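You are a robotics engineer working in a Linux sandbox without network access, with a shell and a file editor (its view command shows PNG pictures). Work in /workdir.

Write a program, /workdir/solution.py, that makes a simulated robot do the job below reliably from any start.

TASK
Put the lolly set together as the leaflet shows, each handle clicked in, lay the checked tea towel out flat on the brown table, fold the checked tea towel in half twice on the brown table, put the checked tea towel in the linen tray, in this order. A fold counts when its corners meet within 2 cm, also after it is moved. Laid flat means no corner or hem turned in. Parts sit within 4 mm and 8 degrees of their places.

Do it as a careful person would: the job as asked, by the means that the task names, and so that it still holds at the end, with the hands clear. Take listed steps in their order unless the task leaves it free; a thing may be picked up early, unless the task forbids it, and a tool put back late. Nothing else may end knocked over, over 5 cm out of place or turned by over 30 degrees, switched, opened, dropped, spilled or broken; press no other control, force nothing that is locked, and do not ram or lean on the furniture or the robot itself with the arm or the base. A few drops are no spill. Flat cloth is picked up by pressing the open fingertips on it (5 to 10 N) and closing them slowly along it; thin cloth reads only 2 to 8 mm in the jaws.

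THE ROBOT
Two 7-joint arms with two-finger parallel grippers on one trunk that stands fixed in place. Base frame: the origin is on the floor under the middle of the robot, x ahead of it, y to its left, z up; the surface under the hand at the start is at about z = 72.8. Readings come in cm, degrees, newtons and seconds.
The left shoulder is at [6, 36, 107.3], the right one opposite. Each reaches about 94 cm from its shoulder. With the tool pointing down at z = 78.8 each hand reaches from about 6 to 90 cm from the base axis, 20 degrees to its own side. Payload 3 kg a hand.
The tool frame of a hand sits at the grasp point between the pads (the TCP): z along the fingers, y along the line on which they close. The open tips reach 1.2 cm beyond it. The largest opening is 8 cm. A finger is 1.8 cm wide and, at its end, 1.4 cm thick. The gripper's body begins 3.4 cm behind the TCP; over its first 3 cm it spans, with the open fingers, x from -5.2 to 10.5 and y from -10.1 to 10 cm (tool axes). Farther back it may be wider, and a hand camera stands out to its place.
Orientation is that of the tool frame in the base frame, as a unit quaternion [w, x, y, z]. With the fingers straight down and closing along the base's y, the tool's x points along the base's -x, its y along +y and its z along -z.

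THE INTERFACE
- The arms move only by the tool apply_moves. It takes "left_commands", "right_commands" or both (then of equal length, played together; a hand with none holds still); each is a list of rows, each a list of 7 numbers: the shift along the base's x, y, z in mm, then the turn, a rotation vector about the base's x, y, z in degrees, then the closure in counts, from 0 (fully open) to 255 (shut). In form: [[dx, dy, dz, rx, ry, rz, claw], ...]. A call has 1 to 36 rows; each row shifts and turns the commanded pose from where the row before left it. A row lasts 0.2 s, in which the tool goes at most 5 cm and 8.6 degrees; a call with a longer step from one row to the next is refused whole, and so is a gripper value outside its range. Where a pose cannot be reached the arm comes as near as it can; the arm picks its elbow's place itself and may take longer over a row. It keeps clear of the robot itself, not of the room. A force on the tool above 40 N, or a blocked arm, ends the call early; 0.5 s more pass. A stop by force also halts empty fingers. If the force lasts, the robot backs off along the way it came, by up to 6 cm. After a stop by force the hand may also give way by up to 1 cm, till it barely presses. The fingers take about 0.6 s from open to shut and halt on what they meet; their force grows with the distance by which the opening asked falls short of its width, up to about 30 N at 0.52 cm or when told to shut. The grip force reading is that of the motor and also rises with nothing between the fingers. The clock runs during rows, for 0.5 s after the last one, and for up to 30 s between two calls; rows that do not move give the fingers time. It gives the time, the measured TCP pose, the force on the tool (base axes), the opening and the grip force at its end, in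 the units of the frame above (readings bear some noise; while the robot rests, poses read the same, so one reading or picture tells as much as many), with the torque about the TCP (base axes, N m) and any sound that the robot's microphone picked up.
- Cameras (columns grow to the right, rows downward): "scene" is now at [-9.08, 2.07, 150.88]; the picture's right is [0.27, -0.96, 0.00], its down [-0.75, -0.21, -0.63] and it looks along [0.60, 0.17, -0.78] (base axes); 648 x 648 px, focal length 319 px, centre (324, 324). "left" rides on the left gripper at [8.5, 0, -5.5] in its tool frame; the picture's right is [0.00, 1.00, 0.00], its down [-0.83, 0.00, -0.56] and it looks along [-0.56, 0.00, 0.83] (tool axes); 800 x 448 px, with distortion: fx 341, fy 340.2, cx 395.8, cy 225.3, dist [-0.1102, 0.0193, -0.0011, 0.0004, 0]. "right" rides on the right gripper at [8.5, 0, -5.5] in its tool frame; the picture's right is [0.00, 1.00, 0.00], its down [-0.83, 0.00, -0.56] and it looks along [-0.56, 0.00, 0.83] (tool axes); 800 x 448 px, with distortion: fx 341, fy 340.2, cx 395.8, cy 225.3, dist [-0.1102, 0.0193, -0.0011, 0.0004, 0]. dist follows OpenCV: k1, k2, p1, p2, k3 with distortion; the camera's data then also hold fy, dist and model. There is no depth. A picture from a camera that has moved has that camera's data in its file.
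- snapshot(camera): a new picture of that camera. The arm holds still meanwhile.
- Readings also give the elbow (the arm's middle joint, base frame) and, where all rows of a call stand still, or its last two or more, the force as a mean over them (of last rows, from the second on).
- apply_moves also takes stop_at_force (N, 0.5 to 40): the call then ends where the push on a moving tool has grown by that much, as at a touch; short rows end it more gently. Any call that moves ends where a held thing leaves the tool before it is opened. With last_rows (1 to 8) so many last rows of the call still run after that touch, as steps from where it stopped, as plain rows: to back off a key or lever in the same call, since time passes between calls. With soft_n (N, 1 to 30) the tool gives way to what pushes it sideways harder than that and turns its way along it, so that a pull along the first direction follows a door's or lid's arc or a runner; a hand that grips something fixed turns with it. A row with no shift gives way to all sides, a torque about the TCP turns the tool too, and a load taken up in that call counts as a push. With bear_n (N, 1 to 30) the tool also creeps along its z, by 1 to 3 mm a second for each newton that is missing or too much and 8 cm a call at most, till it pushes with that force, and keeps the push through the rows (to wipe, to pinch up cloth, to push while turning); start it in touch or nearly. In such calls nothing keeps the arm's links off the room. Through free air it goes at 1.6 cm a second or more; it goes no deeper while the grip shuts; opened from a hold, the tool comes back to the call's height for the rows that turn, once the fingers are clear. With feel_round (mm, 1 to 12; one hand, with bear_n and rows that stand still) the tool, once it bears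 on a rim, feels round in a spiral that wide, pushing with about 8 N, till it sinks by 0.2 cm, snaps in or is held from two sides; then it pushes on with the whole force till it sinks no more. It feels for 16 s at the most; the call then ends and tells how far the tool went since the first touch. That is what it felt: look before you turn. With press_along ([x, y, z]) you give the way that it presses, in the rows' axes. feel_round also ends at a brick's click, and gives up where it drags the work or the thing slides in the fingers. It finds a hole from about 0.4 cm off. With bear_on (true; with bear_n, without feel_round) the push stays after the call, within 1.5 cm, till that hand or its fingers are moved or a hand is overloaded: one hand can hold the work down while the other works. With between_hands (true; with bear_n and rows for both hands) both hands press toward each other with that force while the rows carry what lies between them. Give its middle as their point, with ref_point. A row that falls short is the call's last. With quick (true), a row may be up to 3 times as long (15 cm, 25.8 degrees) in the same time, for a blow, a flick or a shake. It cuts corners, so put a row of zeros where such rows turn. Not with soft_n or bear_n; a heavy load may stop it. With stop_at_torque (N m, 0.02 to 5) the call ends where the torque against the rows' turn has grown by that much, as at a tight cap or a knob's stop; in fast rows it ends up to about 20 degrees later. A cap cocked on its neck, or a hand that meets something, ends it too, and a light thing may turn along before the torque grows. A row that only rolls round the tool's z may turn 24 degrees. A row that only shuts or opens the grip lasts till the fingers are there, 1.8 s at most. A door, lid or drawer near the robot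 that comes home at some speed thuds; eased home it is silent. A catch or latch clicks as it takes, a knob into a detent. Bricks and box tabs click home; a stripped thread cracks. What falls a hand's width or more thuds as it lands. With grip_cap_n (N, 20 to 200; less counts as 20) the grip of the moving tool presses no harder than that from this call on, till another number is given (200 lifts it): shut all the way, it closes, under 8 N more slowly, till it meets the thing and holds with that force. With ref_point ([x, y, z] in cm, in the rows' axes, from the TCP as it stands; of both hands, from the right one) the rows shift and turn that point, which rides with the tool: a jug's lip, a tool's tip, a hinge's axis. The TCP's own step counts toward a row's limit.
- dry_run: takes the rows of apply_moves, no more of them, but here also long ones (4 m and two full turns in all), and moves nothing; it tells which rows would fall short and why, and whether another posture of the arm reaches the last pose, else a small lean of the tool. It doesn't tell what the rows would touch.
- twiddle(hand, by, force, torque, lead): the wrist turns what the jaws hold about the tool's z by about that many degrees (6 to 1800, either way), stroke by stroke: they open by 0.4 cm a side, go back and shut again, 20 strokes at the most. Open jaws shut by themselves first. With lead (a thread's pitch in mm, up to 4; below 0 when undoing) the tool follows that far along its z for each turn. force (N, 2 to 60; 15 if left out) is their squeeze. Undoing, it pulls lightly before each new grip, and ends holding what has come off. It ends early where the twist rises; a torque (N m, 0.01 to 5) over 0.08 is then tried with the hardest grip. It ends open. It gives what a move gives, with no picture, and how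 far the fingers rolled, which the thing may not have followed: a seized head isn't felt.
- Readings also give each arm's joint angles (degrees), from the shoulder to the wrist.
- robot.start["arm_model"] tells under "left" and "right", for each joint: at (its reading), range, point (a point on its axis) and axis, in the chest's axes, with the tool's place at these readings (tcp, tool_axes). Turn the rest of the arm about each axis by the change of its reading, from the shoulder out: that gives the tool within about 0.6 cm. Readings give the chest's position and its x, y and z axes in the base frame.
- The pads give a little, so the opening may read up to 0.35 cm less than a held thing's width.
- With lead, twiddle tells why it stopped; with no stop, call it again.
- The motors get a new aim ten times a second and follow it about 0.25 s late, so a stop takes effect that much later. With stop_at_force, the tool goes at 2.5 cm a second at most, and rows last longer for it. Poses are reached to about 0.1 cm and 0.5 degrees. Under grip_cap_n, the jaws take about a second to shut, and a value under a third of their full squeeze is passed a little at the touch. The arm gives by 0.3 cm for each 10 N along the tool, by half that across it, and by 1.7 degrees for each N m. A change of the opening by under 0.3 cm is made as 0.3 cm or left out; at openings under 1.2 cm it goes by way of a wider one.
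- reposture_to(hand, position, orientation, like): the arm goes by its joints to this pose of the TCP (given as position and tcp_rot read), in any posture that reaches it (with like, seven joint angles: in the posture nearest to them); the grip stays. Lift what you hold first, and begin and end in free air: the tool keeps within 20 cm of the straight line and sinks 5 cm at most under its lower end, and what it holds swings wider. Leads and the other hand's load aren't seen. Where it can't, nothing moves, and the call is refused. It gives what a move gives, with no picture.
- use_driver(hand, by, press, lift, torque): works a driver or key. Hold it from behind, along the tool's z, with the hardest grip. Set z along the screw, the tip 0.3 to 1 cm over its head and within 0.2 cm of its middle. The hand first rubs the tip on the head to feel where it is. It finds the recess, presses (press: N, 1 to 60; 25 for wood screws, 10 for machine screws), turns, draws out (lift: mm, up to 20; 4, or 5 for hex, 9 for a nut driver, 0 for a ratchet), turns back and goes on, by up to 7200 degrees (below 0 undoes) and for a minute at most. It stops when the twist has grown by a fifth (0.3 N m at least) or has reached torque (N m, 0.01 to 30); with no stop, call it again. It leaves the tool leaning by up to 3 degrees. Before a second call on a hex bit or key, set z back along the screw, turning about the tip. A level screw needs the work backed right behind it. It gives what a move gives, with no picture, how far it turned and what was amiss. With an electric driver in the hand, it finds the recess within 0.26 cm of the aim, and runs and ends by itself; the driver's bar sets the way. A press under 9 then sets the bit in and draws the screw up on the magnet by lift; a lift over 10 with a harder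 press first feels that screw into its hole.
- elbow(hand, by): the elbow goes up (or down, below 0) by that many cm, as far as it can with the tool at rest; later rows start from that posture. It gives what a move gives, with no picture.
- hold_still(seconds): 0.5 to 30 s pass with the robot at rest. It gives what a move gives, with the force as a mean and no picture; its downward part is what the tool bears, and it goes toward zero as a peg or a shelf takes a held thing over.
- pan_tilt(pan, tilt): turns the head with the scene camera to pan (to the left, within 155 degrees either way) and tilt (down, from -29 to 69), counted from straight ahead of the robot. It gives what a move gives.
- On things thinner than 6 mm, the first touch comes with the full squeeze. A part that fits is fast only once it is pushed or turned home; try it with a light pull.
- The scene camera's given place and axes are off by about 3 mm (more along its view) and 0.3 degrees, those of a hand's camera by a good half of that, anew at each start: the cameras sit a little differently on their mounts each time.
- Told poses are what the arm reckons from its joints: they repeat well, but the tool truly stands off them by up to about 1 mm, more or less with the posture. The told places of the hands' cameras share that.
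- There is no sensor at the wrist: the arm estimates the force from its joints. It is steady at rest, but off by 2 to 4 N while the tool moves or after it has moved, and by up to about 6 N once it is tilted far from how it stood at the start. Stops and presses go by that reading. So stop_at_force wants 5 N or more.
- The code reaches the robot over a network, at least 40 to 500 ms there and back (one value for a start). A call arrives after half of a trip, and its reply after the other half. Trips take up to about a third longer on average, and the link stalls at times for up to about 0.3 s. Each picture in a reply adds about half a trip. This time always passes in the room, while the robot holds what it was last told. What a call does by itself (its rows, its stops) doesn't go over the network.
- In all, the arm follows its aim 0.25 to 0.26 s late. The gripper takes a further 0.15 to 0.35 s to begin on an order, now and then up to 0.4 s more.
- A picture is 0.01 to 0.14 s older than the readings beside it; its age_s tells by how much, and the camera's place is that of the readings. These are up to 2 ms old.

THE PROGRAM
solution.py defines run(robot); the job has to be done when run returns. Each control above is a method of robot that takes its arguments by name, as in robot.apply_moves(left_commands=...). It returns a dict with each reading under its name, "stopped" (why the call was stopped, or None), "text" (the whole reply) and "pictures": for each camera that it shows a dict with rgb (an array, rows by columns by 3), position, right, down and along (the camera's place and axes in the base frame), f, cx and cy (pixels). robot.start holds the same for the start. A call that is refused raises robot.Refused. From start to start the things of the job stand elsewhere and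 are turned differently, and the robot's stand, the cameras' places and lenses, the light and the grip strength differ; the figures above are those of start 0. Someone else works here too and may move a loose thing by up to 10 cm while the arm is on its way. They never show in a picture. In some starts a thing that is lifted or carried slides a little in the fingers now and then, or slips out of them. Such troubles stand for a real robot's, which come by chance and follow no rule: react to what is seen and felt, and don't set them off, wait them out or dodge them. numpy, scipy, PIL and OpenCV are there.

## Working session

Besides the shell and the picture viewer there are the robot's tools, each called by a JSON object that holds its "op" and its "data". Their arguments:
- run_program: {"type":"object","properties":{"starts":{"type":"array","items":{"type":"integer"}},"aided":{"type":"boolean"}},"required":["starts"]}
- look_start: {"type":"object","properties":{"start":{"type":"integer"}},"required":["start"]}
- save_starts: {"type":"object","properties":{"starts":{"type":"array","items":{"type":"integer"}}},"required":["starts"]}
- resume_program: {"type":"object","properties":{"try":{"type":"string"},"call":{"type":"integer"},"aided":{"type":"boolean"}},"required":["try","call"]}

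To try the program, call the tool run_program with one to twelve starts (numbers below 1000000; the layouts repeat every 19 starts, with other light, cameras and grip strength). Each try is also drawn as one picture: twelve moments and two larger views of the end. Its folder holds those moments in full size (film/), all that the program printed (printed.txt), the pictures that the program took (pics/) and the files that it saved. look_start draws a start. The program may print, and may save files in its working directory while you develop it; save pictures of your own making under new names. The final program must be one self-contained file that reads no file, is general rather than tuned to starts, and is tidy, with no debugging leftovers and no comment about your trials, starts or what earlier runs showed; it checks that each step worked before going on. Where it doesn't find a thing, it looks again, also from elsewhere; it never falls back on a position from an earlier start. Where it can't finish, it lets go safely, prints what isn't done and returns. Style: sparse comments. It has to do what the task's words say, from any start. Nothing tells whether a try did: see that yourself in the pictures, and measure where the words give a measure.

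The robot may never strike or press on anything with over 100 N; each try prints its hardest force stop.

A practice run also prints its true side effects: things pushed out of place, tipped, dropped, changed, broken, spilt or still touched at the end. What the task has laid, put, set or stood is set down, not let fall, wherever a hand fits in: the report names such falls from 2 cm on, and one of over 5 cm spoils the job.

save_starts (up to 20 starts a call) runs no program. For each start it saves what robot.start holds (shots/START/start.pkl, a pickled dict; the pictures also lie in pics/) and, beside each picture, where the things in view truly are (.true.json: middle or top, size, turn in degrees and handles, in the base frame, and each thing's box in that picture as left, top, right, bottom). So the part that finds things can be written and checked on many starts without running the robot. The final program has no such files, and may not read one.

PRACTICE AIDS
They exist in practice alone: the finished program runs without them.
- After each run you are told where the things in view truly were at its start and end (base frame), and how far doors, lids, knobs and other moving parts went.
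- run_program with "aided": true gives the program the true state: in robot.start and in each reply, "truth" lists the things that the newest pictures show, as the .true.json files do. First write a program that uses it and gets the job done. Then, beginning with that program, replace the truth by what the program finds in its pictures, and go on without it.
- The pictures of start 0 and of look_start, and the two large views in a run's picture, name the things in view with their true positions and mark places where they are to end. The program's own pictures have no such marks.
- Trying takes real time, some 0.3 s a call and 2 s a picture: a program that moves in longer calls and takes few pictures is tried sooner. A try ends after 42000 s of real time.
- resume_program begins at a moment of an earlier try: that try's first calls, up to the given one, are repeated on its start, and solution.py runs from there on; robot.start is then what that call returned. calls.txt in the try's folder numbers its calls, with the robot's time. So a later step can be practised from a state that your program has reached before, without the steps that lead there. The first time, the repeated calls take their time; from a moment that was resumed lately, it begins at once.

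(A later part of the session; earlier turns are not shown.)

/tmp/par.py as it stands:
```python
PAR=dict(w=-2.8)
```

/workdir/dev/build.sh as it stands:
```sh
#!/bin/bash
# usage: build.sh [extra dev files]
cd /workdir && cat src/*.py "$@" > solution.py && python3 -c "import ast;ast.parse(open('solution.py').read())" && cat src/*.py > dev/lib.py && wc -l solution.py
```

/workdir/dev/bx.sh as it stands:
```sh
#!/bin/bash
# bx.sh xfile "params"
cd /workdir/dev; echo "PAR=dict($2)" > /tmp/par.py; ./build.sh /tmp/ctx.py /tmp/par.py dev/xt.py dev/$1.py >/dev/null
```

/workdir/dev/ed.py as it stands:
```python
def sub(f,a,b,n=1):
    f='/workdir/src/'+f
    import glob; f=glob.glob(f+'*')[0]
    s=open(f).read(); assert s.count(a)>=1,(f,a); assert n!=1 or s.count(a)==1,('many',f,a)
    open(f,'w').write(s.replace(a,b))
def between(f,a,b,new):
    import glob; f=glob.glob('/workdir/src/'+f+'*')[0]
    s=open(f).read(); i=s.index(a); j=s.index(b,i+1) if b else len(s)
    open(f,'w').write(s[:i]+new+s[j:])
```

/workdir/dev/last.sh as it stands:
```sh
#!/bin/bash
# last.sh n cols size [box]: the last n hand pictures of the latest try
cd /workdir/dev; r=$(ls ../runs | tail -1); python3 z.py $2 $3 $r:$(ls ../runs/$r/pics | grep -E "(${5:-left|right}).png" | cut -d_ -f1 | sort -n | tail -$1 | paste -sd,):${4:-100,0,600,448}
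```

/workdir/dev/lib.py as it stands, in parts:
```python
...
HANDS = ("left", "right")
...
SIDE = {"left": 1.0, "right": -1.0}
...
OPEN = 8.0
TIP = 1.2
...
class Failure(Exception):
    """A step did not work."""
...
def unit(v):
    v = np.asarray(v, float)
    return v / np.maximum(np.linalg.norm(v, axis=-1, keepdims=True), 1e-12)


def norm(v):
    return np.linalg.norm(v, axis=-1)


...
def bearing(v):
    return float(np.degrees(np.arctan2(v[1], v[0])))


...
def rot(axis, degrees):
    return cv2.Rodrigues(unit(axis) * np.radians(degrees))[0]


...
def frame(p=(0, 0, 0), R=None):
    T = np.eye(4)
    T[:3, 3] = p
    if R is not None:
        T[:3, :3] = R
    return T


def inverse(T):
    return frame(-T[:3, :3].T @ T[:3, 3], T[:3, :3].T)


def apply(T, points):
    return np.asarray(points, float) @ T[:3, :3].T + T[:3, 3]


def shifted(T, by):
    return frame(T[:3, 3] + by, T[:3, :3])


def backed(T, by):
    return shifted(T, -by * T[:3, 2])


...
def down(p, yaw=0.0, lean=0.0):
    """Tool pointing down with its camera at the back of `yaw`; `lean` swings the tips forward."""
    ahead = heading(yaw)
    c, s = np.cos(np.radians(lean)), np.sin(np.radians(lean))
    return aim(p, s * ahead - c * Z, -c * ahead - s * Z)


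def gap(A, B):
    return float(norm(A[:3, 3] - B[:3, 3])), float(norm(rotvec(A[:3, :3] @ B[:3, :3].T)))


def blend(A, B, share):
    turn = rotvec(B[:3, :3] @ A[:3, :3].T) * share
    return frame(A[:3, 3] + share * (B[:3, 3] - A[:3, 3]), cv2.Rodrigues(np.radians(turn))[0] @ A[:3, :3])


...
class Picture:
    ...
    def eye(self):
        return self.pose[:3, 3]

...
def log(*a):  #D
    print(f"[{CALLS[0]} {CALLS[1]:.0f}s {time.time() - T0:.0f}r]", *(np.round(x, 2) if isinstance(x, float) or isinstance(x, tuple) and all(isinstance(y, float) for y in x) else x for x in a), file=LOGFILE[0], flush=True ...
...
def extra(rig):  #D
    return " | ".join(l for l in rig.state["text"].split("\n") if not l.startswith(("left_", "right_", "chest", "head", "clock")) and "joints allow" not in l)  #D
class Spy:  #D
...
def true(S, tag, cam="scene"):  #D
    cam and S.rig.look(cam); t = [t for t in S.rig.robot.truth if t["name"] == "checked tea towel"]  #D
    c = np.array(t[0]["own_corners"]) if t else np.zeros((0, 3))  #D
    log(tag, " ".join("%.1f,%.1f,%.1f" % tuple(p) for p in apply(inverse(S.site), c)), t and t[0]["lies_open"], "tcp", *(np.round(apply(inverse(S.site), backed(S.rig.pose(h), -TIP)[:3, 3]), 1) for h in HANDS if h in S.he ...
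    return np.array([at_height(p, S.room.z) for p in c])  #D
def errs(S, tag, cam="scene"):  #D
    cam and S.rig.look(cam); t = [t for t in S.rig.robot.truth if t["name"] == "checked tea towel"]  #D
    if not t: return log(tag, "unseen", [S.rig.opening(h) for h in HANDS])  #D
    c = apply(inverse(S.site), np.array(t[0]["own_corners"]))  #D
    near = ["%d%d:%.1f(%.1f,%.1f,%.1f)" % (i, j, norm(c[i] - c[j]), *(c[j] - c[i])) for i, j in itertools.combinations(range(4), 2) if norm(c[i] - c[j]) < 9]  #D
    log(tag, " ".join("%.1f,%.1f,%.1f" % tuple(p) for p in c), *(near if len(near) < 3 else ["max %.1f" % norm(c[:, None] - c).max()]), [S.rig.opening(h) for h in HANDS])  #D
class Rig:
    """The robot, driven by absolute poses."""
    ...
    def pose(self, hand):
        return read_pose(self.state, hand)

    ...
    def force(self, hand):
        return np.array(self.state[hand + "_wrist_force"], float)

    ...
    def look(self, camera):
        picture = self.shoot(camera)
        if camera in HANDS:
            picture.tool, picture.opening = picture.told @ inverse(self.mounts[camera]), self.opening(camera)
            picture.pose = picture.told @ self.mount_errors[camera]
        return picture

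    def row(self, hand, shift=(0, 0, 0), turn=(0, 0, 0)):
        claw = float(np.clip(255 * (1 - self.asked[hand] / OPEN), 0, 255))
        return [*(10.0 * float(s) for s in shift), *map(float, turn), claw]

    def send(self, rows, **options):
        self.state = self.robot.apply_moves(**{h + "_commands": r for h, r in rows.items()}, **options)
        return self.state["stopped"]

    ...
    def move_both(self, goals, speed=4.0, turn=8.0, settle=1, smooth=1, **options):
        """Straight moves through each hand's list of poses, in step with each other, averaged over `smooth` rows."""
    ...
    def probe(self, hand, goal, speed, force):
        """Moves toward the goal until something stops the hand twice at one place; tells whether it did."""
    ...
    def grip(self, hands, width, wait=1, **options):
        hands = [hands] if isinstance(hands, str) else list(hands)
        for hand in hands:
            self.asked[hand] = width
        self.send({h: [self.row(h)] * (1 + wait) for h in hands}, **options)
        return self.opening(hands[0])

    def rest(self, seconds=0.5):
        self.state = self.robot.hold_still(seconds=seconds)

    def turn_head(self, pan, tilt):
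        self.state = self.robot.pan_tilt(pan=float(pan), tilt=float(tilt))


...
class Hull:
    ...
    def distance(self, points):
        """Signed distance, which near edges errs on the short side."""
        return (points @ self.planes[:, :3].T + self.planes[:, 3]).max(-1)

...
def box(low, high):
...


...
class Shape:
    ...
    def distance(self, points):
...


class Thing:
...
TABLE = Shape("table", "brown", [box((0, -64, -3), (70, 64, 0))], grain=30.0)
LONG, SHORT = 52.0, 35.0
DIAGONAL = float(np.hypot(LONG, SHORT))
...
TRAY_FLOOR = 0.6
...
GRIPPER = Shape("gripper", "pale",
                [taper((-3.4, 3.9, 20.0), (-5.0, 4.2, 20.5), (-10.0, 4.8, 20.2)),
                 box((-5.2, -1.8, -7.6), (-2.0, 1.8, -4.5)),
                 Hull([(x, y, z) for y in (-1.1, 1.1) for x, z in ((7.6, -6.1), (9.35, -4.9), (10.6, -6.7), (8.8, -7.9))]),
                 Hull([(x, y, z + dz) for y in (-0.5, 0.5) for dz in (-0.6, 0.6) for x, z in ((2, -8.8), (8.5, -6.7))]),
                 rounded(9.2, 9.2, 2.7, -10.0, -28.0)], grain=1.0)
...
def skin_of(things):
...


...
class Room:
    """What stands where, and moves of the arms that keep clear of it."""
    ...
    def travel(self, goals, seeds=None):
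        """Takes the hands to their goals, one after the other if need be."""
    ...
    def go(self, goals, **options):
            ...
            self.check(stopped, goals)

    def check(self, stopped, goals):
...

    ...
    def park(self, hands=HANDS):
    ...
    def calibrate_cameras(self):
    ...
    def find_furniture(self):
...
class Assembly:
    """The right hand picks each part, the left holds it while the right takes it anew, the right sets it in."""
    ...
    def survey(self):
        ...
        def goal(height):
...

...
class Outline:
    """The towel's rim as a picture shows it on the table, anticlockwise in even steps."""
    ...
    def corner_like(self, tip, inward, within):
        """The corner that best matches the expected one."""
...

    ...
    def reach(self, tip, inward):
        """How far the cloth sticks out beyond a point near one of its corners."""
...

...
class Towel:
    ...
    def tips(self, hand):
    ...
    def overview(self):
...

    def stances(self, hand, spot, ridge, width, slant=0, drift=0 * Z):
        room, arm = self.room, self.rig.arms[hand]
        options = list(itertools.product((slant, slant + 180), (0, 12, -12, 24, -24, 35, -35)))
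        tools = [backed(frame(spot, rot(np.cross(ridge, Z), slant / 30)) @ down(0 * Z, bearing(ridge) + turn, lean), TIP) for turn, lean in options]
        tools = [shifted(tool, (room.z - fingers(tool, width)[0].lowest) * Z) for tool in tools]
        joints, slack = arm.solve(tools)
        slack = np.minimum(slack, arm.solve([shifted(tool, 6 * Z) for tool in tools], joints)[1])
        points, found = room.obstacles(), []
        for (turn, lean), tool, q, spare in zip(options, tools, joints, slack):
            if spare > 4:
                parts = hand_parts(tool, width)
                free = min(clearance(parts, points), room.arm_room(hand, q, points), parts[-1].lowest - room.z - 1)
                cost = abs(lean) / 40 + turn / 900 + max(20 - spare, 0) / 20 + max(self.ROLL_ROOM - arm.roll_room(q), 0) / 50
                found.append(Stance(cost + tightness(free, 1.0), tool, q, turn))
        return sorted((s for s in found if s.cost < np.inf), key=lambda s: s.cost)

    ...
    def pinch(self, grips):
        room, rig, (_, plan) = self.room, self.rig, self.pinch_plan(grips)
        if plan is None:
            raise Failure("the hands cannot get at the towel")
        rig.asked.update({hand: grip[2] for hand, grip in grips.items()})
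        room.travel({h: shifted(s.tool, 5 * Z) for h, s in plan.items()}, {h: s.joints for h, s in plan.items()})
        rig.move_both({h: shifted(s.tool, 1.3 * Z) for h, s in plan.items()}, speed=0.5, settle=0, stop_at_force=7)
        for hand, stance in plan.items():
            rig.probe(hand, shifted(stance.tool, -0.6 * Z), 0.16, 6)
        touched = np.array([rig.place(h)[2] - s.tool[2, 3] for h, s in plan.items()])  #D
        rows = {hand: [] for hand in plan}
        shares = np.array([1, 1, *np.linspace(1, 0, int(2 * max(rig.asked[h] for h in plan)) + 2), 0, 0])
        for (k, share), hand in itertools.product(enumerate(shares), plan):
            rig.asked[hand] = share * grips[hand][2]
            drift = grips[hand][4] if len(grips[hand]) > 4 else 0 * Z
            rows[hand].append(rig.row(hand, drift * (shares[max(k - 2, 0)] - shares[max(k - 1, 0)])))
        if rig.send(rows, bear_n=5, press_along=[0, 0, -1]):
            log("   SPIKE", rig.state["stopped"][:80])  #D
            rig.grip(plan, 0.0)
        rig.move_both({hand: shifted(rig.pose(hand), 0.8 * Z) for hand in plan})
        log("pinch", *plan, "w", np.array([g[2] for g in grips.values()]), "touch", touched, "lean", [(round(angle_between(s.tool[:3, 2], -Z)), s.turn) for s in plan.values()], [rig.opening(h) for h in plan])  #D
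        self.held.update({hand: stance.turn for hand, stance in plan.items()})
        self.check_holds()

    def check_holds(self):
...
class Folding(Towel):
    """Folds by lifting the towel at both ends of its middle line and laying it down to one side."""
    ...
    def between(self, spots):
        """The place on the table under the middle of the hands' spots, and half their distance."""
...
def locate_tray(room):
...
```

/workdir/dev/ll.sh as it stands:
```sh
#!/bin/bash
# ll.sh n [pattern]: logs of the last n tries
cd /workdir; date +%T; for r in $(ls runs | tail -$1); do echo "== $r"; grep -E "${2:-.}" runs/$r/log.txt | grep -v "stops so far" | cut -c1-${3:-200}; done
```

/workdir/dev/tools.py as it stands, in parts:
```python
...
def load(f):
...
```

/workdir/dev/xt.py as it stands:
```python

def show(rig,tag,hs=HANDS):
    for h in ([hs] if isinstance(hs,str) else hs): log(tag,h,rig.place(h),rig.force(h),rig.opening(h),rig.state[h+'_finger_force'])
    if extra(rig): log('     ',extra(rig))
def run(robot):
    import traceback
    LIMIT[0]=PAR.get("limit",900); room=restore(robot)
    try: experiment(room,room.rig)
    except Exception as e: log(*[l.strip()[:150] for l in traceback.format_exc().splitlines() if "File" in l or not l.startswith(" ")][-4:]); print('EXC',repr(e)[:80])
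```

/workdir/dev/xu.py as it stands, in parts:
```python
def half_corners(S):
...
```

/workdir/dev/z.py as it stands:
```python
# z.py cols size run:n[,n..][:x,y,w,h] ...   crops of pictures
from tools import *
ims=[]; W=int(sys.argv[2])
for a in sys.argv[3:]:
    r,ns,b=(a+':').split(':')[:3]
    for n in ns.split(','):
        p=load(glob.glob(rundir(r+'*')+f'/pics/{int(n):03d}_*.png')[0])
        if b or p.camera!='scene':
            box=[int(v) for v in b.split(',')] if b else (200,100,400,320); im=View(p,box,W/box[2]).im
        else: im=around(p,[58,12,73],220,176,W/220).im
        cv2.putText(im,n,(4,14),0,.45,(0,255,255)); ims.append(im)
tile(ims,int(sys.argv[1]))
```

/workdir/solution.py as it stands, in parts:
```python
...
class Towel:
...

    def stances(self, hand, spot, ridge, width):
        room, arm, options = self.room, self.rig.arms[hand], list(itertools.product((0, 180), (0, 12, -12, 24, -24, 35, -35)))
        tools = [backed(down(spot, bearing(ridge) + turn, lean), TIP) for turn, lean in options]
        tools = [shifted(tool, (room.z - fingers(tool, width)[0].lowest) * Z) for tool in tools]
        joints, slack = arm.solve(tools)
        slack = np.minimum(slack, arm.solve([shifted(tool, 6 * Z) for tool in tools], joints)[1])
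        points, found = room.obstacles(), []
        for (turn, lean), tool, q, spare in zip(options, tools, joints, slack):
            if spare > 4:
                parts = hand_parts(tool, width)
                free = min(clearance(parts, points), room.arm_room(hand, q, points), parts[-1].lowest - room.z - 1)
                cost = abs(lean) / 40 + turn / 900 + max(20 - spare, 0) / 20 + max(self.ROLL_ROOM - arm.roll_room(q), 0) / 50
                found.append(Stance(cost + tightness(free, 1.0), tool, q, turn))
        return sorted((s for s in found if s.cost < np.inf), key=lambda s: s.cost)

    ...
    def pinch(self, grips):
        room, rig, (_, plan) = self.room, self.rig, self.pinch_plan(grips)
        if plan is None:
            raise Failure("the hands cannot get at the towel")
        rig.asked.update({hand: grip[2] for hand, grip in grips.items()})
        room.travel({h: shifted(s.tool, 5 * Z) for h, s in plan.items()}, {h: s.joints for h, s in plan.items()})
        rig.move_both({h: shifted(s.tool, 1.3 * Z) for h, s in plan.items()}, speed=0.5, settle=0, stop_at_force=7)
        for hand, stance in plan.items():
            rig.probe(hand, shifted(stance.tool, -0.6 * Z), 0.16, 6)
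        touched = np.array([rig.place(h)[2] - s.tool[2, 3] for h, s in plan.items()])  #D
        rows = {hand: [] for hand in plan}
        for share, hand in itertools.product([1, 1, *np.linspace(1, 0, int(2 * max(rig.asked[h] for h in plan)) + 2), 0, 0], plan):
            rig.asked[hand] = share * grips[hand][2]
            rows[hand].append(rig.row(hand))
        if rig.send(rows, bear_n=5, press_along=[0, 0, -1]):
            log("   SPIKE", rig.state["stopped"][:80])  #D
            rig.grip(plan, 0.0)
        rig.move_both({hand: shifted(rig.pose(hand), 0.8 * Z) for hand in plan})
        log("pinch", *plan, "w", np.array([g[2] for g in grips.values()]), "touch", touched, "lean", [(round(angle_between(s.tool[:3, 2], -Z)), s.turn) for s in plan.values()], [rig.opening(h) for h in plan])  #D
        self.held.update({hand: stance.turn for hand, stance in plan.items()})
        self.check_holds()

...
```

View /workdir/dev/a.png

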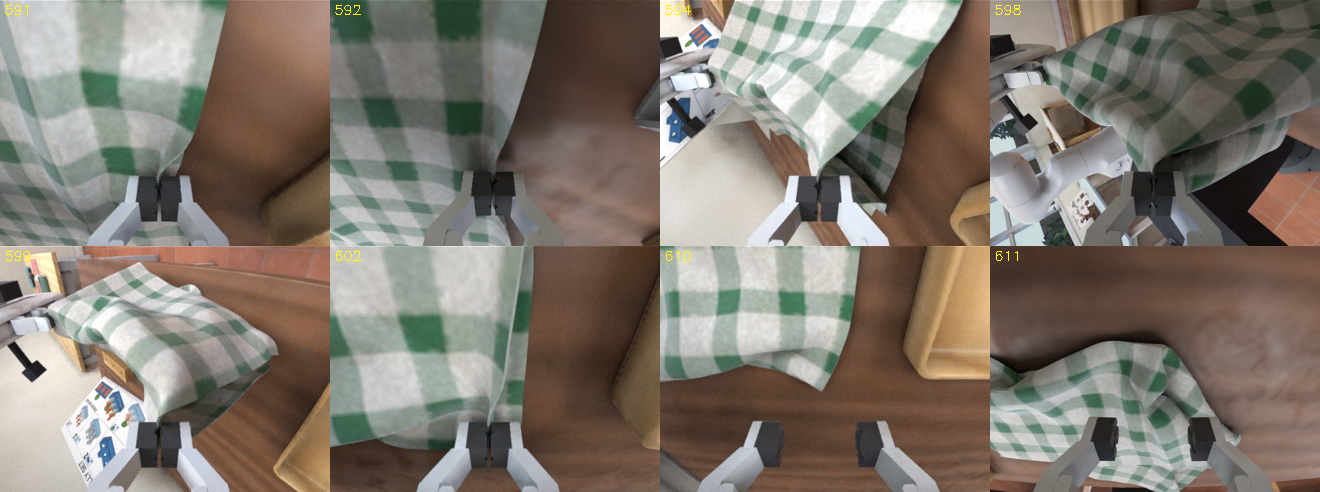

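```bash
cd /workdir/dev; cat >> xu.py <<'E'
def feel_rim(S):
    room,rig=S.room,S.rig; T=room.table.pose; guess=T@frame([-1.8,apply(inverse(T),[15,0,0])[1],0]); pts={}
    tool=lambda h,a,z: backed(guess@down([a,12*SIDE[h],z],-90*SIDE[h]),TIP)
    rig.asked.update(left=0.,right=0.); room.travel({h:tool(h,-4.5,5) for h in HANDS}); rig.move_both({h:tool(h,-4.5,-1.2) for h in HANDS},speed=.5,stop_at_force=8)
    for h in HANDS:
        r=rig.probe(h,tool(h,3,-1.2),.3,6); pts[h]=S.tips(h)+1.42*guess[:3,0]; log('felt',r,apply(inverse(guess),pts[h]),rig.force(h))
    rig.move_both({h:[shifted(rig.pose(h),-.5*guess[:3,0]),tool(h,-2,5)] for h in HANDS},speed=1.5)
    S.rim=S.between(pts)[0]
def lean(S,h,ahead,left,height,l=45,w=0.):
    return backed(S.rim@frame([ahead,left,height],rot(Y,-l))@down(w/2*X,-90*SIDE[h]),TIP)
def slide(S,side,half,over):
    room,rig=S.room,S.rig; tool=lambda P,h,z: backed(P@down([over+2.1,SIDE[h]*(half-2.5),z],-90*SIDE[h]),TIP)
    rig.asked.update(left=0.,right=0.); room.travel({h:tool(side,h,5) for h in HANDS}); rig.move_both({h:tool(side,h,1.5) for h in HANDS},speed=.6)
    for h in HANDS: rig.probe(h,tool(side,h,-.6),.16,6)
    now={h:inverse(side)@rig.pose(h) for h in HANDS}; goal=S.rim@frame(-over*X)
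    st=rig.move_both({h:[blend(side,goal,s)@now[h] for s in np.linspace(0,1,5)[1:]] for h in HANDS},speed=.7,turn=2.5,settle=2,bear_n=4,press_along=[0,0,-1])
    log('slid',st,*(np.array(gap(rig.pose(h),goal@now[h])) for h in HANDS))
    rig.move_both({h:shifted(rig.pose(h),5*Z) for h in HANDS},speed=1.5)
def scoop(S,half,over,l=45):
    room,rig=S.room,S.rig; w=7.; rig.asked.update(left=w,right=w); g=lambda a,z,w=w:{h:lean(S,h,a,SIDE[h]*half,z,l,w) for h in HANDS}
    room.go(g(-over-.8,3)); room.go(g(-over-.8,-1.5),speed=1.); room.go(g(-1.5,-2.8),speed=1.); room.go(g(-.35,-2.8),speed=.6); errs(S,'under','left')
    room.go(g(-.35,.1),speed=.6); errs(S,'ramp','left'); rows={h:[] for h in HANDS}; ws=np.array([*np.linspace(w,0,11),0]); u=S.rim[:3,:3]@rot(Y,-l)@X
    for k in range(1,len(ws)):
        for h in HANDS: rig.asked[h]=ws[k]; rows[h].append(rig.row(h,u*(ws[k-1]-ws[max(k-2,0)])/2))
    rig.send(rows); errs(S,'shut','left'); S.held.update(left=0,right=0)
E
cat > x25b.py <<'E'
def experiment(room,rig):
    locate_tray(room); S=Folding(room); a,b,n=half_corners(S); P=dict(over=2.2); P.update(PAR); log(P)
    feel_rim(S); S.site=S.rim; rig.turn_head(0,58); side,half=S.between({'left':b,'right':b+25.8*n}); slide(S,side,half,P['over']); errs(S,'at rim','left')
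    half-=2.2; scoop(S,half,P['over']); rig.look('right')
    def mv(*stops,**k):
        st=rig.move_both({h:[lean(S,h,a,SIDE[h]*half,z,l) for a,z,l in stops] for h in HANDS},**k)
        if extra(rig): log(extra(rig)[:150])
    D=33.6; hem=3
    mv((4,6,35),(12,20,15),(10,D+2,0),(-5,D+2,0),speed=2.,smooth=3); rig.rest(2); errs(S,'up')
    mv((-5,D-6,0),speed=1.5,smooth=2); mv((hem+.67*35.6,.43*35.6,30),speed=2,smooth=4); errs(S,'far')
    mv((hem+17,15,45),(hem+7.3,6.3,45),speed=1.6,smooth=4); errs(S,'back','left'); rig.look('right')
    for a,z in ((4.5,3),(1.85,1.5)):
        c=apply(inverse(S.rim),[t for t in rig.robot.truth if t["name"]=="checked tea towel"][0]['own_corners']); hem=(c[0,0]+c[3,0])/2
        mv((hem+a,z,45),speed=.8,smooth=2); errs(S,'down','left')
    rig.grip(HANDS,1.2,wait=2); mv((hem-1.5,1.5,45),(hem-3,8,45),speed=.8); errs(S,'released','left'); rig.look('right'); S.held.clear(); S.overview()
E
cat xu.py x25b.py > x25.py; ./bx.sh x25 ""
```

```text
(no output)
```

{"op": "resume_program", "data": {"try": "074_start13", "call": 512, "aided": true}}

```text
start 13: the program ran to its end; ended at 1234 s after 57 calls; force stops 0; side effects: none; picture: runs/078_start13/film.png
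truly, at the start (base frame, cm): lolly stand middle [63.2, -24.7, 75.1], turned -84.0 degrees; filling funnel middle [46.2, -9.8, 75.7], turned -95.0 degrees; lolly mould middle [55.9, -9.8, 76.6], turned -90.0 degrees; lolly mould middle [51.9, -18.6, 76.6], turned -96.0 degrees; lolly mould middle [50.9, -37.4, 76.6], turned -78.0 degrees; lolly handle middle [54.1, 0.1, 74.6], turned 65.0 degrees; lolly handle middle [62.6, -42.0, 74.6], turned 114.0 degrees; lolly handle middle [68.7, -7.9, 74.6], turned 146.0 degrees; checked tea towel middle [65.1, 17.1, 75.1], its own corners [[56.9, 12.7, 73.1], [64.3, 4.2, 74.3], [75.3, 28.1, 73.1], [60.7, 28.8, 73.2]], 25% lying open; brown table top [74.2, 15.3, 73.0], turned -84.0 degrees; tray top [60.6, 60.0, 73.6], turned -95.0 degrees; drying block middle [75.0, -23.3, 74.5], turned -84.0 degrees; lolly set leaflet middle [95.6, -16.6, 86.2], turned -72.0 degrees
truly, at the end (base frame, cm): lolly stand middle [62.9, -34.7, 75.1], turned -84.0 degrees; filling funnel middle [66.6, -34.2, 77.3], turned -95.0 degrees; lolly mould middle [62.0, -40.4, 77.4], turned -84.0 degrees; lolly mould middle [60.6, -29.2, 77.4], turned -84.0 degrees; lolly mould middle [61.3, -34.8, 77.4], turned -84.0 degrees; lolly handle middle [60.6, -29.2, 80.3], turned 96.0 degrees; lolly handle middle [62.0, -40.4, 80.3], turned 96.0 degrees; lolly handle middle [61.3, -34.8, 80.3], turned 96.0 degrees; checked tea towel middle [47.9, 4.2, 73.4], its own corners [[38.7, 16.2, 73.1], [37.9, 15.4, 73.7], [37.6, 15.0, 73.7], [38.6, 15.7, 73.2]], 26% lying open; brown table top [74.2, 15.3, 73.0], turned -84.0 degrees; tray top [49.1, 41.6, 73.6], turned -174.0 degrees
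```

```bash
cd /workdir/dev; ./ll.sh 1 . 190 | grep -v tray; ./last.sh 11 4 330
```

```text
10:16:12
== 078_start13
[7 1135s 9r] start 13.4,22.5,0.2 -19.2,8.5,0.1 -19.6,7.7,0.2 13.3,21.9,-0.0 0.52 tcp
[8 1135s 10r] {'over': 2.2}
[12 1149s 18r] felt True [ 0.05 11.89 -1.19] [-0.5 -3.   1.8]
[14 1154s 21r] felt True [  0.23 -12.03  -1.19] [-3.6 -0.2  1.3]
[23 1177s 69r] slid None [0.15 0.15] [0.1  0.51]
[25 1178s 73r] at rim 33.7,13.4,0.2 -1.9,13.2,-0.0 -2.5,12.5,-0.2 33.3,12.9,-0.0 03:0.6(-0.4,-0.5,-0.2) 12:0.9(-0.6,-0.6,-0.2) [0.0, 0.0]
[30 1186s 80r] under 33.7,13.4,0.2 -1.9,13.2,-0.0 -2.5,12.5,-0.2 33.3,12.9,-0.0 03:0.6(-0.4,-0.5,-0.2) 12:0.9(-0.6,-0.6,-0.2) [6.99, 6.99]
[32 1188s 86r] ramp 33.7,13.4,0.2 -1.5,13.0,1.5 -2.0,12.4,1.9 33.3,12.9,-0.0 03:0.6(-0.4,-0.5,-0.2) 12:0.9(-0.5,-0.7,0.4) [6.99, 6.99]
[34 1192s 98r] shut 32.8,13.5,0.1 -1.8,12.8,2.3 -2.2,12.2,2.3 32.6,12.9,-0.0 03:0.6(-0.2,-0.6,-0.1) 12:0.7(-0.4,-0.6,0.0) [0.34, 0.42]
[38 1202s 134r] up -4.8,13.2,2.0 -4.8,13.0,37.5 -5.2,12.5,38.0 -5.1,12.6,2.1 03:0.6(-0.3,-0.6,0.1) 12:0.8(-0.4,-0.6,0.5) [0.29, 0.29]
[41 1209s 160r] far 4.2,13.7,0.1 25.8,13.0,17.6 25.4,12.4,17.8 4.1,13.1,0.3 03:0.6(-0.2,-0.6,0.2) 12:0.7(-0.4,-0.6,0.2) [0.29, 0.29]
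[43 1214s 177r] back 4.2,13.7,0.1 8.8,13.0,8.1 8.4,12.4,8.1 4.1,13.1,0.3 max 9.2 [0.29, 0.29]
[46 1216s 187r] down 4.2,13.7,0.1 7.0,12.9,5.0 6.7,12.3,5.0 4.1,13.1,0.3 max 5.7 [0.29, 0.29]
[48 1218s 196r] down 4.2,13.7,0.1 4.4,13.0,3.3 4.1,12.4,3.3 4.1,13.1,0.3 max 3.5 [0.29, 0.29]
[51 1224s 212r] released 0.7,13.7,-0.0 -0.2,13.0,0.6 -0.5,12.6,0.6 0.5,13.2,0.1 max 1.7 [1.17, 1.17]
```

View /workdir/dev/a.png

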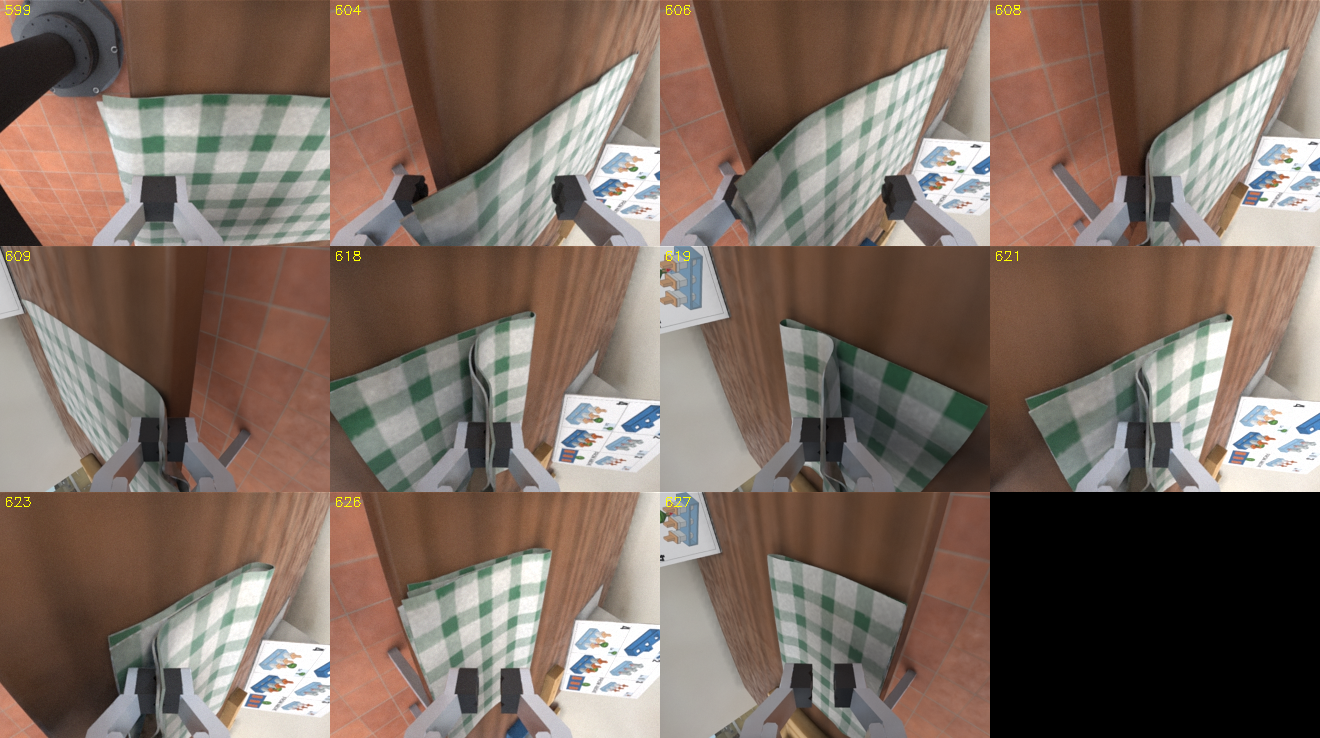

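```bash
cd /workdir/dev; cp ../src/34_fold.py ../old/34_fold_mid.py; cat > e.py <<'E'
from ed import *
sub('32','''    def stances(self, hand, spot, ridge, width, slant=0, drift=0 * Z):
        room, arm = self.room, self.rig.arms[hand]
        options = list(itertools.product((slant, slant + 180), (0, 12, -12, 24, -24, 35, -35)))
        tools = [backed(frame(spot, rot(np.cross(ridge, Z), slant / 30)) @ down(0 * Z, bearing(ridge) + turn, lean), TIP) for turn, lean in options]''',
'''    def stances(self, hand, spot, ridge, width):
        room, arm, options = self.room, self.rig.arms[hand], list(itertools.product((0, 180), (0, 12, -12, 24, -24, 35, -35)))
        tools = [backed(down(spot, bearing(ridge) + turn, lean), TIP) for turn, lean in options]''')
sub('32','''        shares = np.array([1, 1, *np.linspace(1, 0, int(2 * max(rig.asked[h] for h in plan)) + 2), 0, 0])
        for (k, share), hand in itertools.product(enumerate(shares), plan):
            rig.asked[hand] = share * grips[hand][2]
            drift = grips[hand][4] if len(grips[hand]) > 4 else 0 * Z
            rows[hand].append(rig.row(hand, drift * (shares[max(k - 2, 0)] - shares[max(k - 1, 0)])))''','''        for share, hand in itertools.product([1, 1, *np.linspace(1, 0, int(2 * max(rig.asked[h] for h in plan)) + 2), 0, 0], plan):
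            rig.asked[hand] = share * grips[hand][2]
            rows[hand].append(rig.row(hand))''')
sub('12','''LONG, SHORT = 52.0, 35.0''','''PLATE = Shape("plate", "black", [box((-15, -52, 70), (16.5, 52, 74))], grain=30.0)
LONG, SHORT = 52.0, 35.0''')
E
python3 e.py; cat > ../src/35_rim.py <<'E'
class Rim(Folding):
    """Takes all layers of the folded towel by their faces where one side of it sticks out over the table's rim.

    A side is a frame in the middle of that side, with its x into the cloth. A stop tells how far ahead of a side
    and how high the near fingertips are, how far the tools lean and, optionally, how wide the jaws are.
    """

    OVERHANG, SPAN, BITE = 2.3, 10.5, 2.6

    def __init__(self, room):
        super().__init__(room)
        table = room.table.pose
        self.rim = table @ frame(apply(inverse(table), 15 * X) * Y - 1.8 * X)

    def abreast(self, side, ahead, height, lean=0.0, width=0.0):
        return {h: backed(side @ frame((ahead, SIDE[h] * self.SPAN, height), rot(Y, -lean)) @ down(width / 2 * X, -90 * SIDE[h]), TIP)
                for h in HANDS}

    def follow(self, side, *stops, **options):
        tools = [self.abreast(side, *stop) for stop in stops]
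        stopped = self.rig.move_both({h: [t[h] for t in tools] for h in HANDS}, **options)
        self.check_holds()
        self.room.check(stopped, tools[-1])

    def side_of(self, corners):
        """The side between a left and a right corner."""
        return self.between(dict(zip(HANDS, corners)))[0]

    def feel(self):
        rig = self.rig
        rig.asked.update(left=0.0, right=0.0)
        self.room.travel(self.abreast(self.rim, -4, 6))
        self.follow(self.rim, (-4, 1), speed=1.0)
        for hand in HANDS:
            if rig.probe(hand, self.abreast(self.rim, -4, -1.2)[hand], 0.4, 7) \
                    or not rig.probe(hand, self.abreast(self.rim, 2, -1.2)[hand], 0.3, 6):
                raise Failure("the table's rim is not where it was seen")
        log("felt", *(apply(inverse(self.rim), self.tips(h))[0] + 1.42 for h in HANDS), self.rim[:3, 3])  #D
        self.rim = self.side_of([self.tips(h) for h in HANDS]) @ frame(1.42 * X)
        self.follow(self.rim, (-2.2, -1), (-2.2, 6), speed=1.5)

    def draw_out(self, side):
        """Slides the towel under the fingertips until that side of it overhangs."""
        rig, depth = self.rig, self.OVERHANG + 2.1
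        rig.asked.update(left=0.0, right=0.0)
        self.room.travel(self.abreast(side, depth, 6))
        self.follow(side, (depth, 2), speed=0.8)
        for hand, tool in self.abreast(side, depth, -0.6).items():
            rig.probe(hand, tool, 0.16, 6)
        way = [blend(side, self.rim @ frame(-self.OVERHANG * X), share) @ inverse(side) for share in np.linspace(0, 1, 7)[1:]]
        stopped = rig.move_both({h: [motion @ rig.pose(h) for motion in way] for h in HANDS},
                                speed=0.8, turn=3.0, settle=2, bear_n=4, press_along=[0, 0, -1])
        rig.move_both({h: shifted(rig.pose(h), 5 * Z) for h in HANDS}, speed=1.5)
        self.room.check(stopped, self.abreast(self.rim, 2.1, 5.2))
        errs(self, "at rim", "left")  #D

    def scoop_stops(self, lean, dip):
        start, touch = -self.OVERHANG - 0.9, 0.8 * dip * np.tan(np.radians(lean)) - self.OVERHANG
        return [(start, 3, lean, OPEN), (start, -dip / 2, lean, OPEN), (touch, -dip, lean, OPEN), (-0.3, 0.15, lean, OPEN), (-0.3, 0.15, lean)]

    def scoop(self):
        """Lifts the overhang with the near pads, leaning as far as the robot's own plate allows, and shuts the jaws on it."""
        rig, plate = self.rig, Thing(PLATE, np.eye(4))
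        for lean, dip in SCOOPS:
            stops = self.scoop_stops(lean, dip)
            bodies = [Thing(GRIPPER, tool) for stop in stops for tool in self.abreast(self.rim, *stop).values()]
            if plate.distance(skin_of(bodies)).min() > 1.0:
                break
        rig.asked.update(left=OPEN, right=OPEN)
        self.follow(self.rim, (-1, 6, lean / 2, OPEN), stops[0], speed=1.5, turn=5.0)
        self.follow(self.rim, *stops[1:3], speed=0.6, settle=2)
        errs(self, f"under {lean}", "left")  #D
        self.follow(self.rim, stops[3], speed=0.3)
        errs(self, "ramp", "left")  #D
        step, rows = (self.abreast(self.rim, *stops[4])["left"] - self.abreast(self.rim, *stops[3])["left"])[:3, 3] / 12, {h: [] for h in HANDS}
        for k, hand in itertools.product(range(14), HANDS):
            rig.asked[hand] = OPEN * max(11 - k, 0) / 12
            rows[hand].append(rig.row(hand, step * (0 < k < 13)))
        self.room.check(rig.send(rows), {})
        self.held = dict.fromkeys(HANDS, 0)
        errs(self, "shut", "left"); rig.look("right")  #D
        self.check_holds()

    def let_go(self, side, height, lean):
        """Lays the held side down; the far fingers stroke it flat as the hands draw back."""
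        self.follow(side, (self.BITE, height, lean), speed=0.8, smooth=2)
        errs(self, "down", "left")  #D
        self.held.clear()
        self.rig.asked.update(left=1.6, right=1.6)
        self.follow(side, (self.BITE - 0.7, height, lean, 1.6), speed=0.2, settle=3)
        self.follow(side, (-0.6, height, lean, 1.6), (-0.6, height + 7, lean, 1.6), speed=0.8)
        errs(self, "let go", "left"); self.rig.look("right")  #D

    def side_below(self, guess):
        """The side whose corners the hands' cameras see under them."""
        corners = []
        for hand in HANDS:
            outline, ahead, across = Outline(self.room, self.rig.look(hand)), guess[:3, 0], -SIDE[hand] * guess[:3, 1]
            tip = outline.corner_like(guess[:3, 3] - LONG / 4 * across, unit(ahead + across), 5.0).tip
            corners.append(tip - sum(outline.reach(tip, way) * way for way in (ahead, across)))
        errs(self, f"below {np.ravel(apply(inverse(self.site), corners)[:, :2])} |", None)  #D
        if abs(norm(corners[0] - corners[1]) - LONG / 2) > 2:
            raise Failure("the lower half of the towel does not lie flat")
        return self.side_of(corners)

    def fold_again(self, side):
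        """Hangs the towel from one end, draws its lower half onto the table and lays the upper half back over it."""
        self.draw_out(side)
        self.scoop()
        self.follow(self.rim, (5, 6, 15), (14, 20, 10), (10, SHORT), (-4, SHORT), speed=2.0, smooth=3)
        self.rig.rest(2.0)
        self.follow(self.rim, (-4, SHORT - 7), speed=1.5, smooth=2)
        self.follow(self.rim, (27, 15.3, 20), speed=2.0, smooth=4)
        self.follow(self.rim, (20, 15, 25), (10.5, 6.3, 25), speed=1.6, smooth=4)
        side = self.side_below(self.rim @ frame(4 * X))
        self.follow(side, (5, 3, 30), speed=0.8, smooth=2)
        side = self.side_below(side)
        self.let_go(side, 1.6, 30)
        return side

    def tray_stops(self):
        """Stops from the side that the towel has in the tray, on which its crease comes down inside the far wall."""
        hang = SHORT / 2 - 2 + TRAY_FLOOR
        return (13, hang + 6, 15), (16, hang + 1, 15), (12.5, hang - 3.5, 20), (4.5, 4, 22), (self.BITE, TRAY_FLOOR + 1.3, 22)

    def lay_in(self, side, berth):
        tray = min((self.room.tray.pose @ frame(R=rot(Z, quarter)) for quarter in (90, -90)), key=lambda place: gap(place, berth)[1])
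        self.draw_out(side)
        self.scoop()
        side, stops = tray @ frame(-7.6 * X), self.tray_stops()
        self.follow(self.rim, (5, 7, 15), (13, 22, 15), speed=2.0, smooth=3)
        errs(self, "up")  #D
        self.follow(blend(self.rim, side, 0.5), stops[0], speed=2.0, smooth=2)
        self.follow(side, stops[0], speed=2.0, smooth=3)
        self.rig.rest(2.0)
        self.follow(side, stops[1], speed=0.8, smooth=2, settle=4)
        errs(self, "inside")  #D
        self.follow(side, *stops[2:4], speed=1.5, smooth=3)
        self.let_go(side, *stops[4][1:])


SCOOPS = (40, 2.2), (30, 1.6), (22, 1.3), (15, 1.0)


E
sed -i '/^def feel_rim/,$d' xu.py; cat > x25b.py <<'E'
def experiment(room,rig):
    global SCOOPS; SCOOPS=SCOOPS[PAR.get('k',0):]
    locate_tray(room); S=Rim(room); a,b,n=half_corners(S)
    S.feel(); S.site=S.rim; rig.turn_head(10,58)
    side=S.fold_again(S.side_of([b,b+25.8*n])); room.park(); errs(S,'FOLD2')
    S.lay_in(side,S.rim); room.park(); errs(S,'END')
E
cat xu.py x25b.py > x25.py; ./bx.sh x25 "k=3"
```

```text
(no output)
```

{"op": "resume_program", "data": {"try": "074_start13", "call": 512, "aided": true}}

```text
start 13: the program ran to its end; ended at 1268 s after 72 calls; force stops 0; side effects: du towel is still touched; picture: runs/079_start13/film.png
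truly, at the start (base frame, cm): lolly stand middle [63.2, -24.7, 75.1], turned -84.0 degrees; filling funnel middle [46.2, -9.8, 75.7], turned -95.0 degrees; lolly mould middle [55.9, -9.8, 76.6], turned -90.0 degrees; lolly mould middle [51.9, -18.6, 76.6], turned -96.0 degrees; lolly mould middle [50.9, -37.4, 76.6], turned -78.0 degrees; lolly handle middle [54.1, 0.1, 74.6], turned 65.0 degrees; lolly handle middle [62.6, -42.0, 74.6], turned 114.0 degrees; lolly handle middle [68.7, -7.9, 74.6], turned 146.0 degrees; checked tea towel middle [65.1, 17.1, 75.1], its own corners [[56.9, 12.7, 73.1], [64.3, 4.2, 74.3], [75.3, 28.1, 73.1], [60.7, 28.8, 73.2]], 25% lying open; brown table top [74.2, 15.3, 73.0], turned -84.0 degrees; tray top [60.6, 60.0, 73.6], turned -95.0 degrees; drying block middle [75.0, -23.3, 74.5], turned -84.0 degrees; lolly set leaflet middle [95.6, -16.6, 86.2], turned -72.0 degrees
truly, at the end (base frame, cm): checked tea towel middle [44.1, 3.7, 73.4], its own corners [[36.1, 15.0, 71.8], [36.7, 15.2, 73.0], [37.3, 15.0, 73.1], [35.7, 14.0, 72.5]], 24% lying open; brown table top [74.2, 15.3, 73.0], turned -84.0 degrees; linen tray middle [49.1, 41.6, 74.7], turned -174.0 degrees; drying block middle [74.9, -23.9, 74.5], turned -84.0 degrees
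EXC Failure('the towel is not in the right hand')
```

```bash
cd /workdir/dev; ./ll.sh 1 . 190 | grep -v tray | head -40; ./last.sh 20 5 264 "" left
```

```text
10:24:08
== 079_start13
[7 1135s 8r] start 13.4,22.5,0.2 -19.2,8.5,0.1 -19.6,7.7,0.2 13.3,21.9,-0.0 0.52 tcp
[16 1156s 20r] felt 0.05 0.22 [39.4   2.56 73.14]
[27 1181s 74r] at rim 33.5,13.4,0.2 -2.0,13.2,-0.1 -2.6,12.6,-0.4 33.2,13.0,-0.0 03:0.6(-0.3,-0.5,-0.2) 12:1.0(-0.7,-0.6,-0.3) [0.0, 0.0]
[30 1186s 80r] under 15 33.5,13.4,0.2 -1.8,13.2,-0.3 -2.3,12.7,-0.4 33.2,13.0,-0.0 03:0.6(-0.3,-0.5,-0.2) 12:0.8(-0.6,-0.5,-0.1) [8.01, 8.01]
[32 1189s 87r] ramp 33.5,13.4,0.2 0.2,12.9,0.1 -0.1,12.5,0.2 33.2,13.0,-0.0 03:0.6(-0.3,-0.5,-0.2) 12:0.5(-0.3,-0.4,0.1) [8.01, 8.01]
[34 1193s 100r] shut 31.3,13.5,0.1 -1.2,12.8,0.6 -0.8,12.3,-0.1 31.3,13.0,-0.0 03:0.5(0.0,-0.5,-0.1) 12:1.0(0.4,-0.6,-0.7) [0.81, 0.68]
[42 1214s 180r] below [  5.55  14.6    4.59 -11.41] | 6.3,14.6,-0.0 10.2,12.9,6.8 9.5,12.3,5.6 5.6,13.8,0.3 max 8.0 [0.29, 0.39]
[45 1217s 191r] below [  5.62  14.85   4.65 -11.26] | 6.3,14.6,-0.0 10.4,14.4,3.5 9.8,13.8,2.3 5.7,13.8,0.3 max 5.7 [0.29, 0.39]
[47 1220s 200r] down 5.6,14.7,-0.0 7.9,14.7,2.0 7.3,14.0,0.8 4.8,13.8,0.4 max 3.6 [0.29, 0.39]
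[50 1225s 217r] let go 5.6,14.7,-0.0 4.0,14.5,-0.0 6.0,14.3,0.3 4.8,13.8,0.3 max 2.0 [1.59, 1.61]
[55 1234s 223r] FOLD2 5.6,14.7,-0.0 4.0,14.5,-0.0 6.0,14.3,0.3 4.8,13.8,0.3 max 2.0 [1.59, 1.61]
[64 1256s 279r] at rim -2.0,12.8,-1.0 -3.0,12.7,-1.4 -1.6,12.5,-0.1 -2.6,12.0,-1.1 max 1.9 [0.0, 0.0]
[67 1261s 291r] under 15 -1.8,12.8,-1.3 -2.2,12.9,-1.5 -1.6,12.5,-0.2 -2.1,11.9,-1.6 max 1.6 [8.01, 8.01]
[69 1264s 301r] ramp -1.1,12.9,-0.9 -0.6,13.0,0.1 0.3,12.6,0.4 -1.4,11.9,-0.8 max 2.2 [8.01, 8.01]
[71 1267s 320r] shut -2.0,12.7,-1.3 -1.4,12.8,-0.1 -0.8,12.6,-0.0 -2.5,11.8,-0.6 max 2.0 [1.48, 0.0]
[72 1267s 321r] File "solution.py", line 2562, in lay_in File "solution.py", line 2515, in scoop File "solution.py", line 2013, in check_holds <run_path>.Failure: the towel is not in the rig
```

View /workdir/dev/a.png

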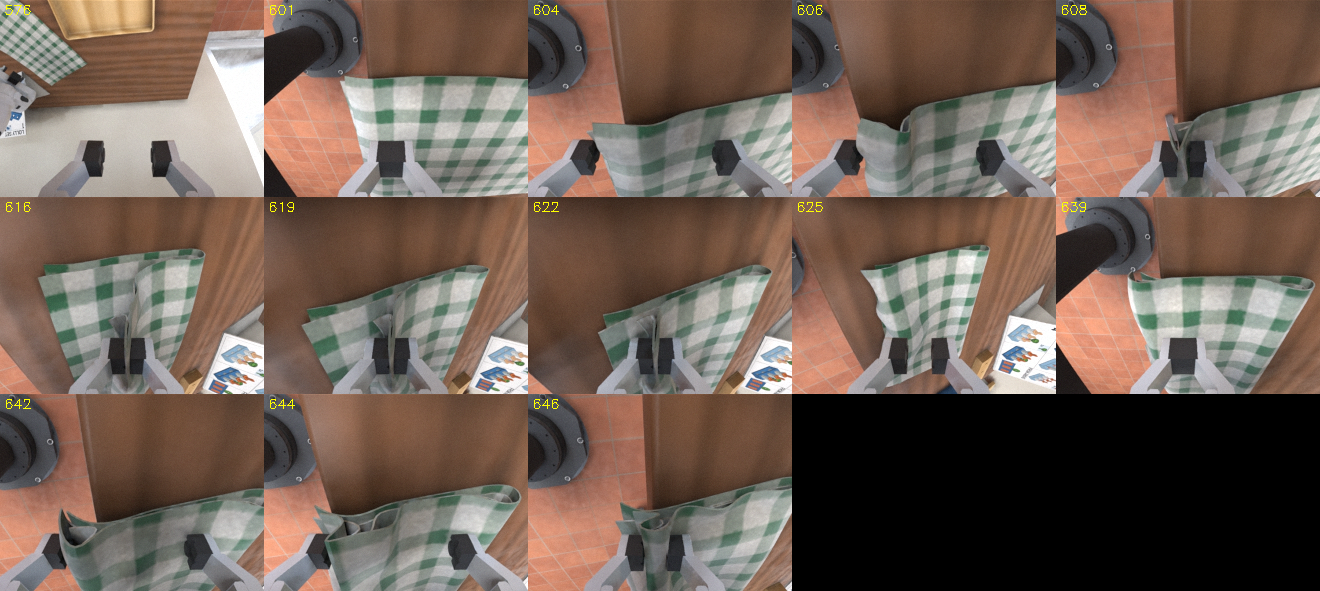

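```bash
cd /workdir/dev; python3 - <<'E'
import json,numpy as np
for st in range(19):
    t=[t for t in json.load(open(f'/workdir/shots/{st}/pics/000_scene.true.json')) if t['name']=='brown table'][0] if 0 else None
    d=json.load(open(f'/workdir/shots/{st}/pics/000_scene.true.json')); d=d if isinstance(d,list) else d.get('things',d)
    t=[t for t in d if t['name']=='brown table'][0]
    if st==0: print(t)
    c=np.array(t['top'][:2]); y=np.radians((t['yaw']+90+90)%180-90); n=np.array([np.cos(y),np.sin(y)]); r=c@n-36
    print(st,'%.1f %.1f'%tuple((r-s*n[1])/n[0] for s in (14,-14)),end=' | ')
E
cat > x26.py <<'E'
def run(robot):
    import traceback
    robot = Spy(robot); room = Room(Rig(robot)); rig=room.rig
    try:
        room.go({h: shifted(room.rig.pose(h), [-4, 0, 10]) for h in HANDS}); room.park(); room.calibrate_cameras(); room.find_furniture(); Assembly(room).survey()
        S=Rim(room); S.feel(); rig.grip(HANDS,8.,wait=2); plate=Thing(PLATE,np.eye(4))
        for lean in (20,23,26,30,35,40,45):
            rig.move_both(S.abreast(S.rim,-.4,4,lean,8),speed=1); g=S.abreast(S.rim,-.4,-min(2.4,8*np.sin(np.radians(lean))-.6),lean,8)
            st=rig.move_both(g,speed=.3,stop_at_force=8)
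            log(lean,[round(gap(rig.pose(h),g[h])[0],2) for h in g],'goal',[round(plate.distance(Thing(GRIPPER,g[h]).skin).min(),2) for h in g],'now',[round(plate.distance(Thing(GRIPPER,rig.pose(h)).skin).min(),2) for h in g],extra(rig)[:250])
            if max(gap(rig.pose(h),g[h])[0] for h in g)>1.5: break
        rig.look('left'); rig.look('right'); rig.turn_head(0,65); rig.look('scene')
    except Exception: log(traceback.format_exc()[-600:]); print('EXC')
E
./build.sh dev/x26.py >/dev/null
```

```text
Traceback (most recent call last):
  File "<stdin>", line 4, in <module>
FileNotFoundError: [Errno 2] No such file or directory: '/workdir/shots/0/pics/000_scene.true.json'
```

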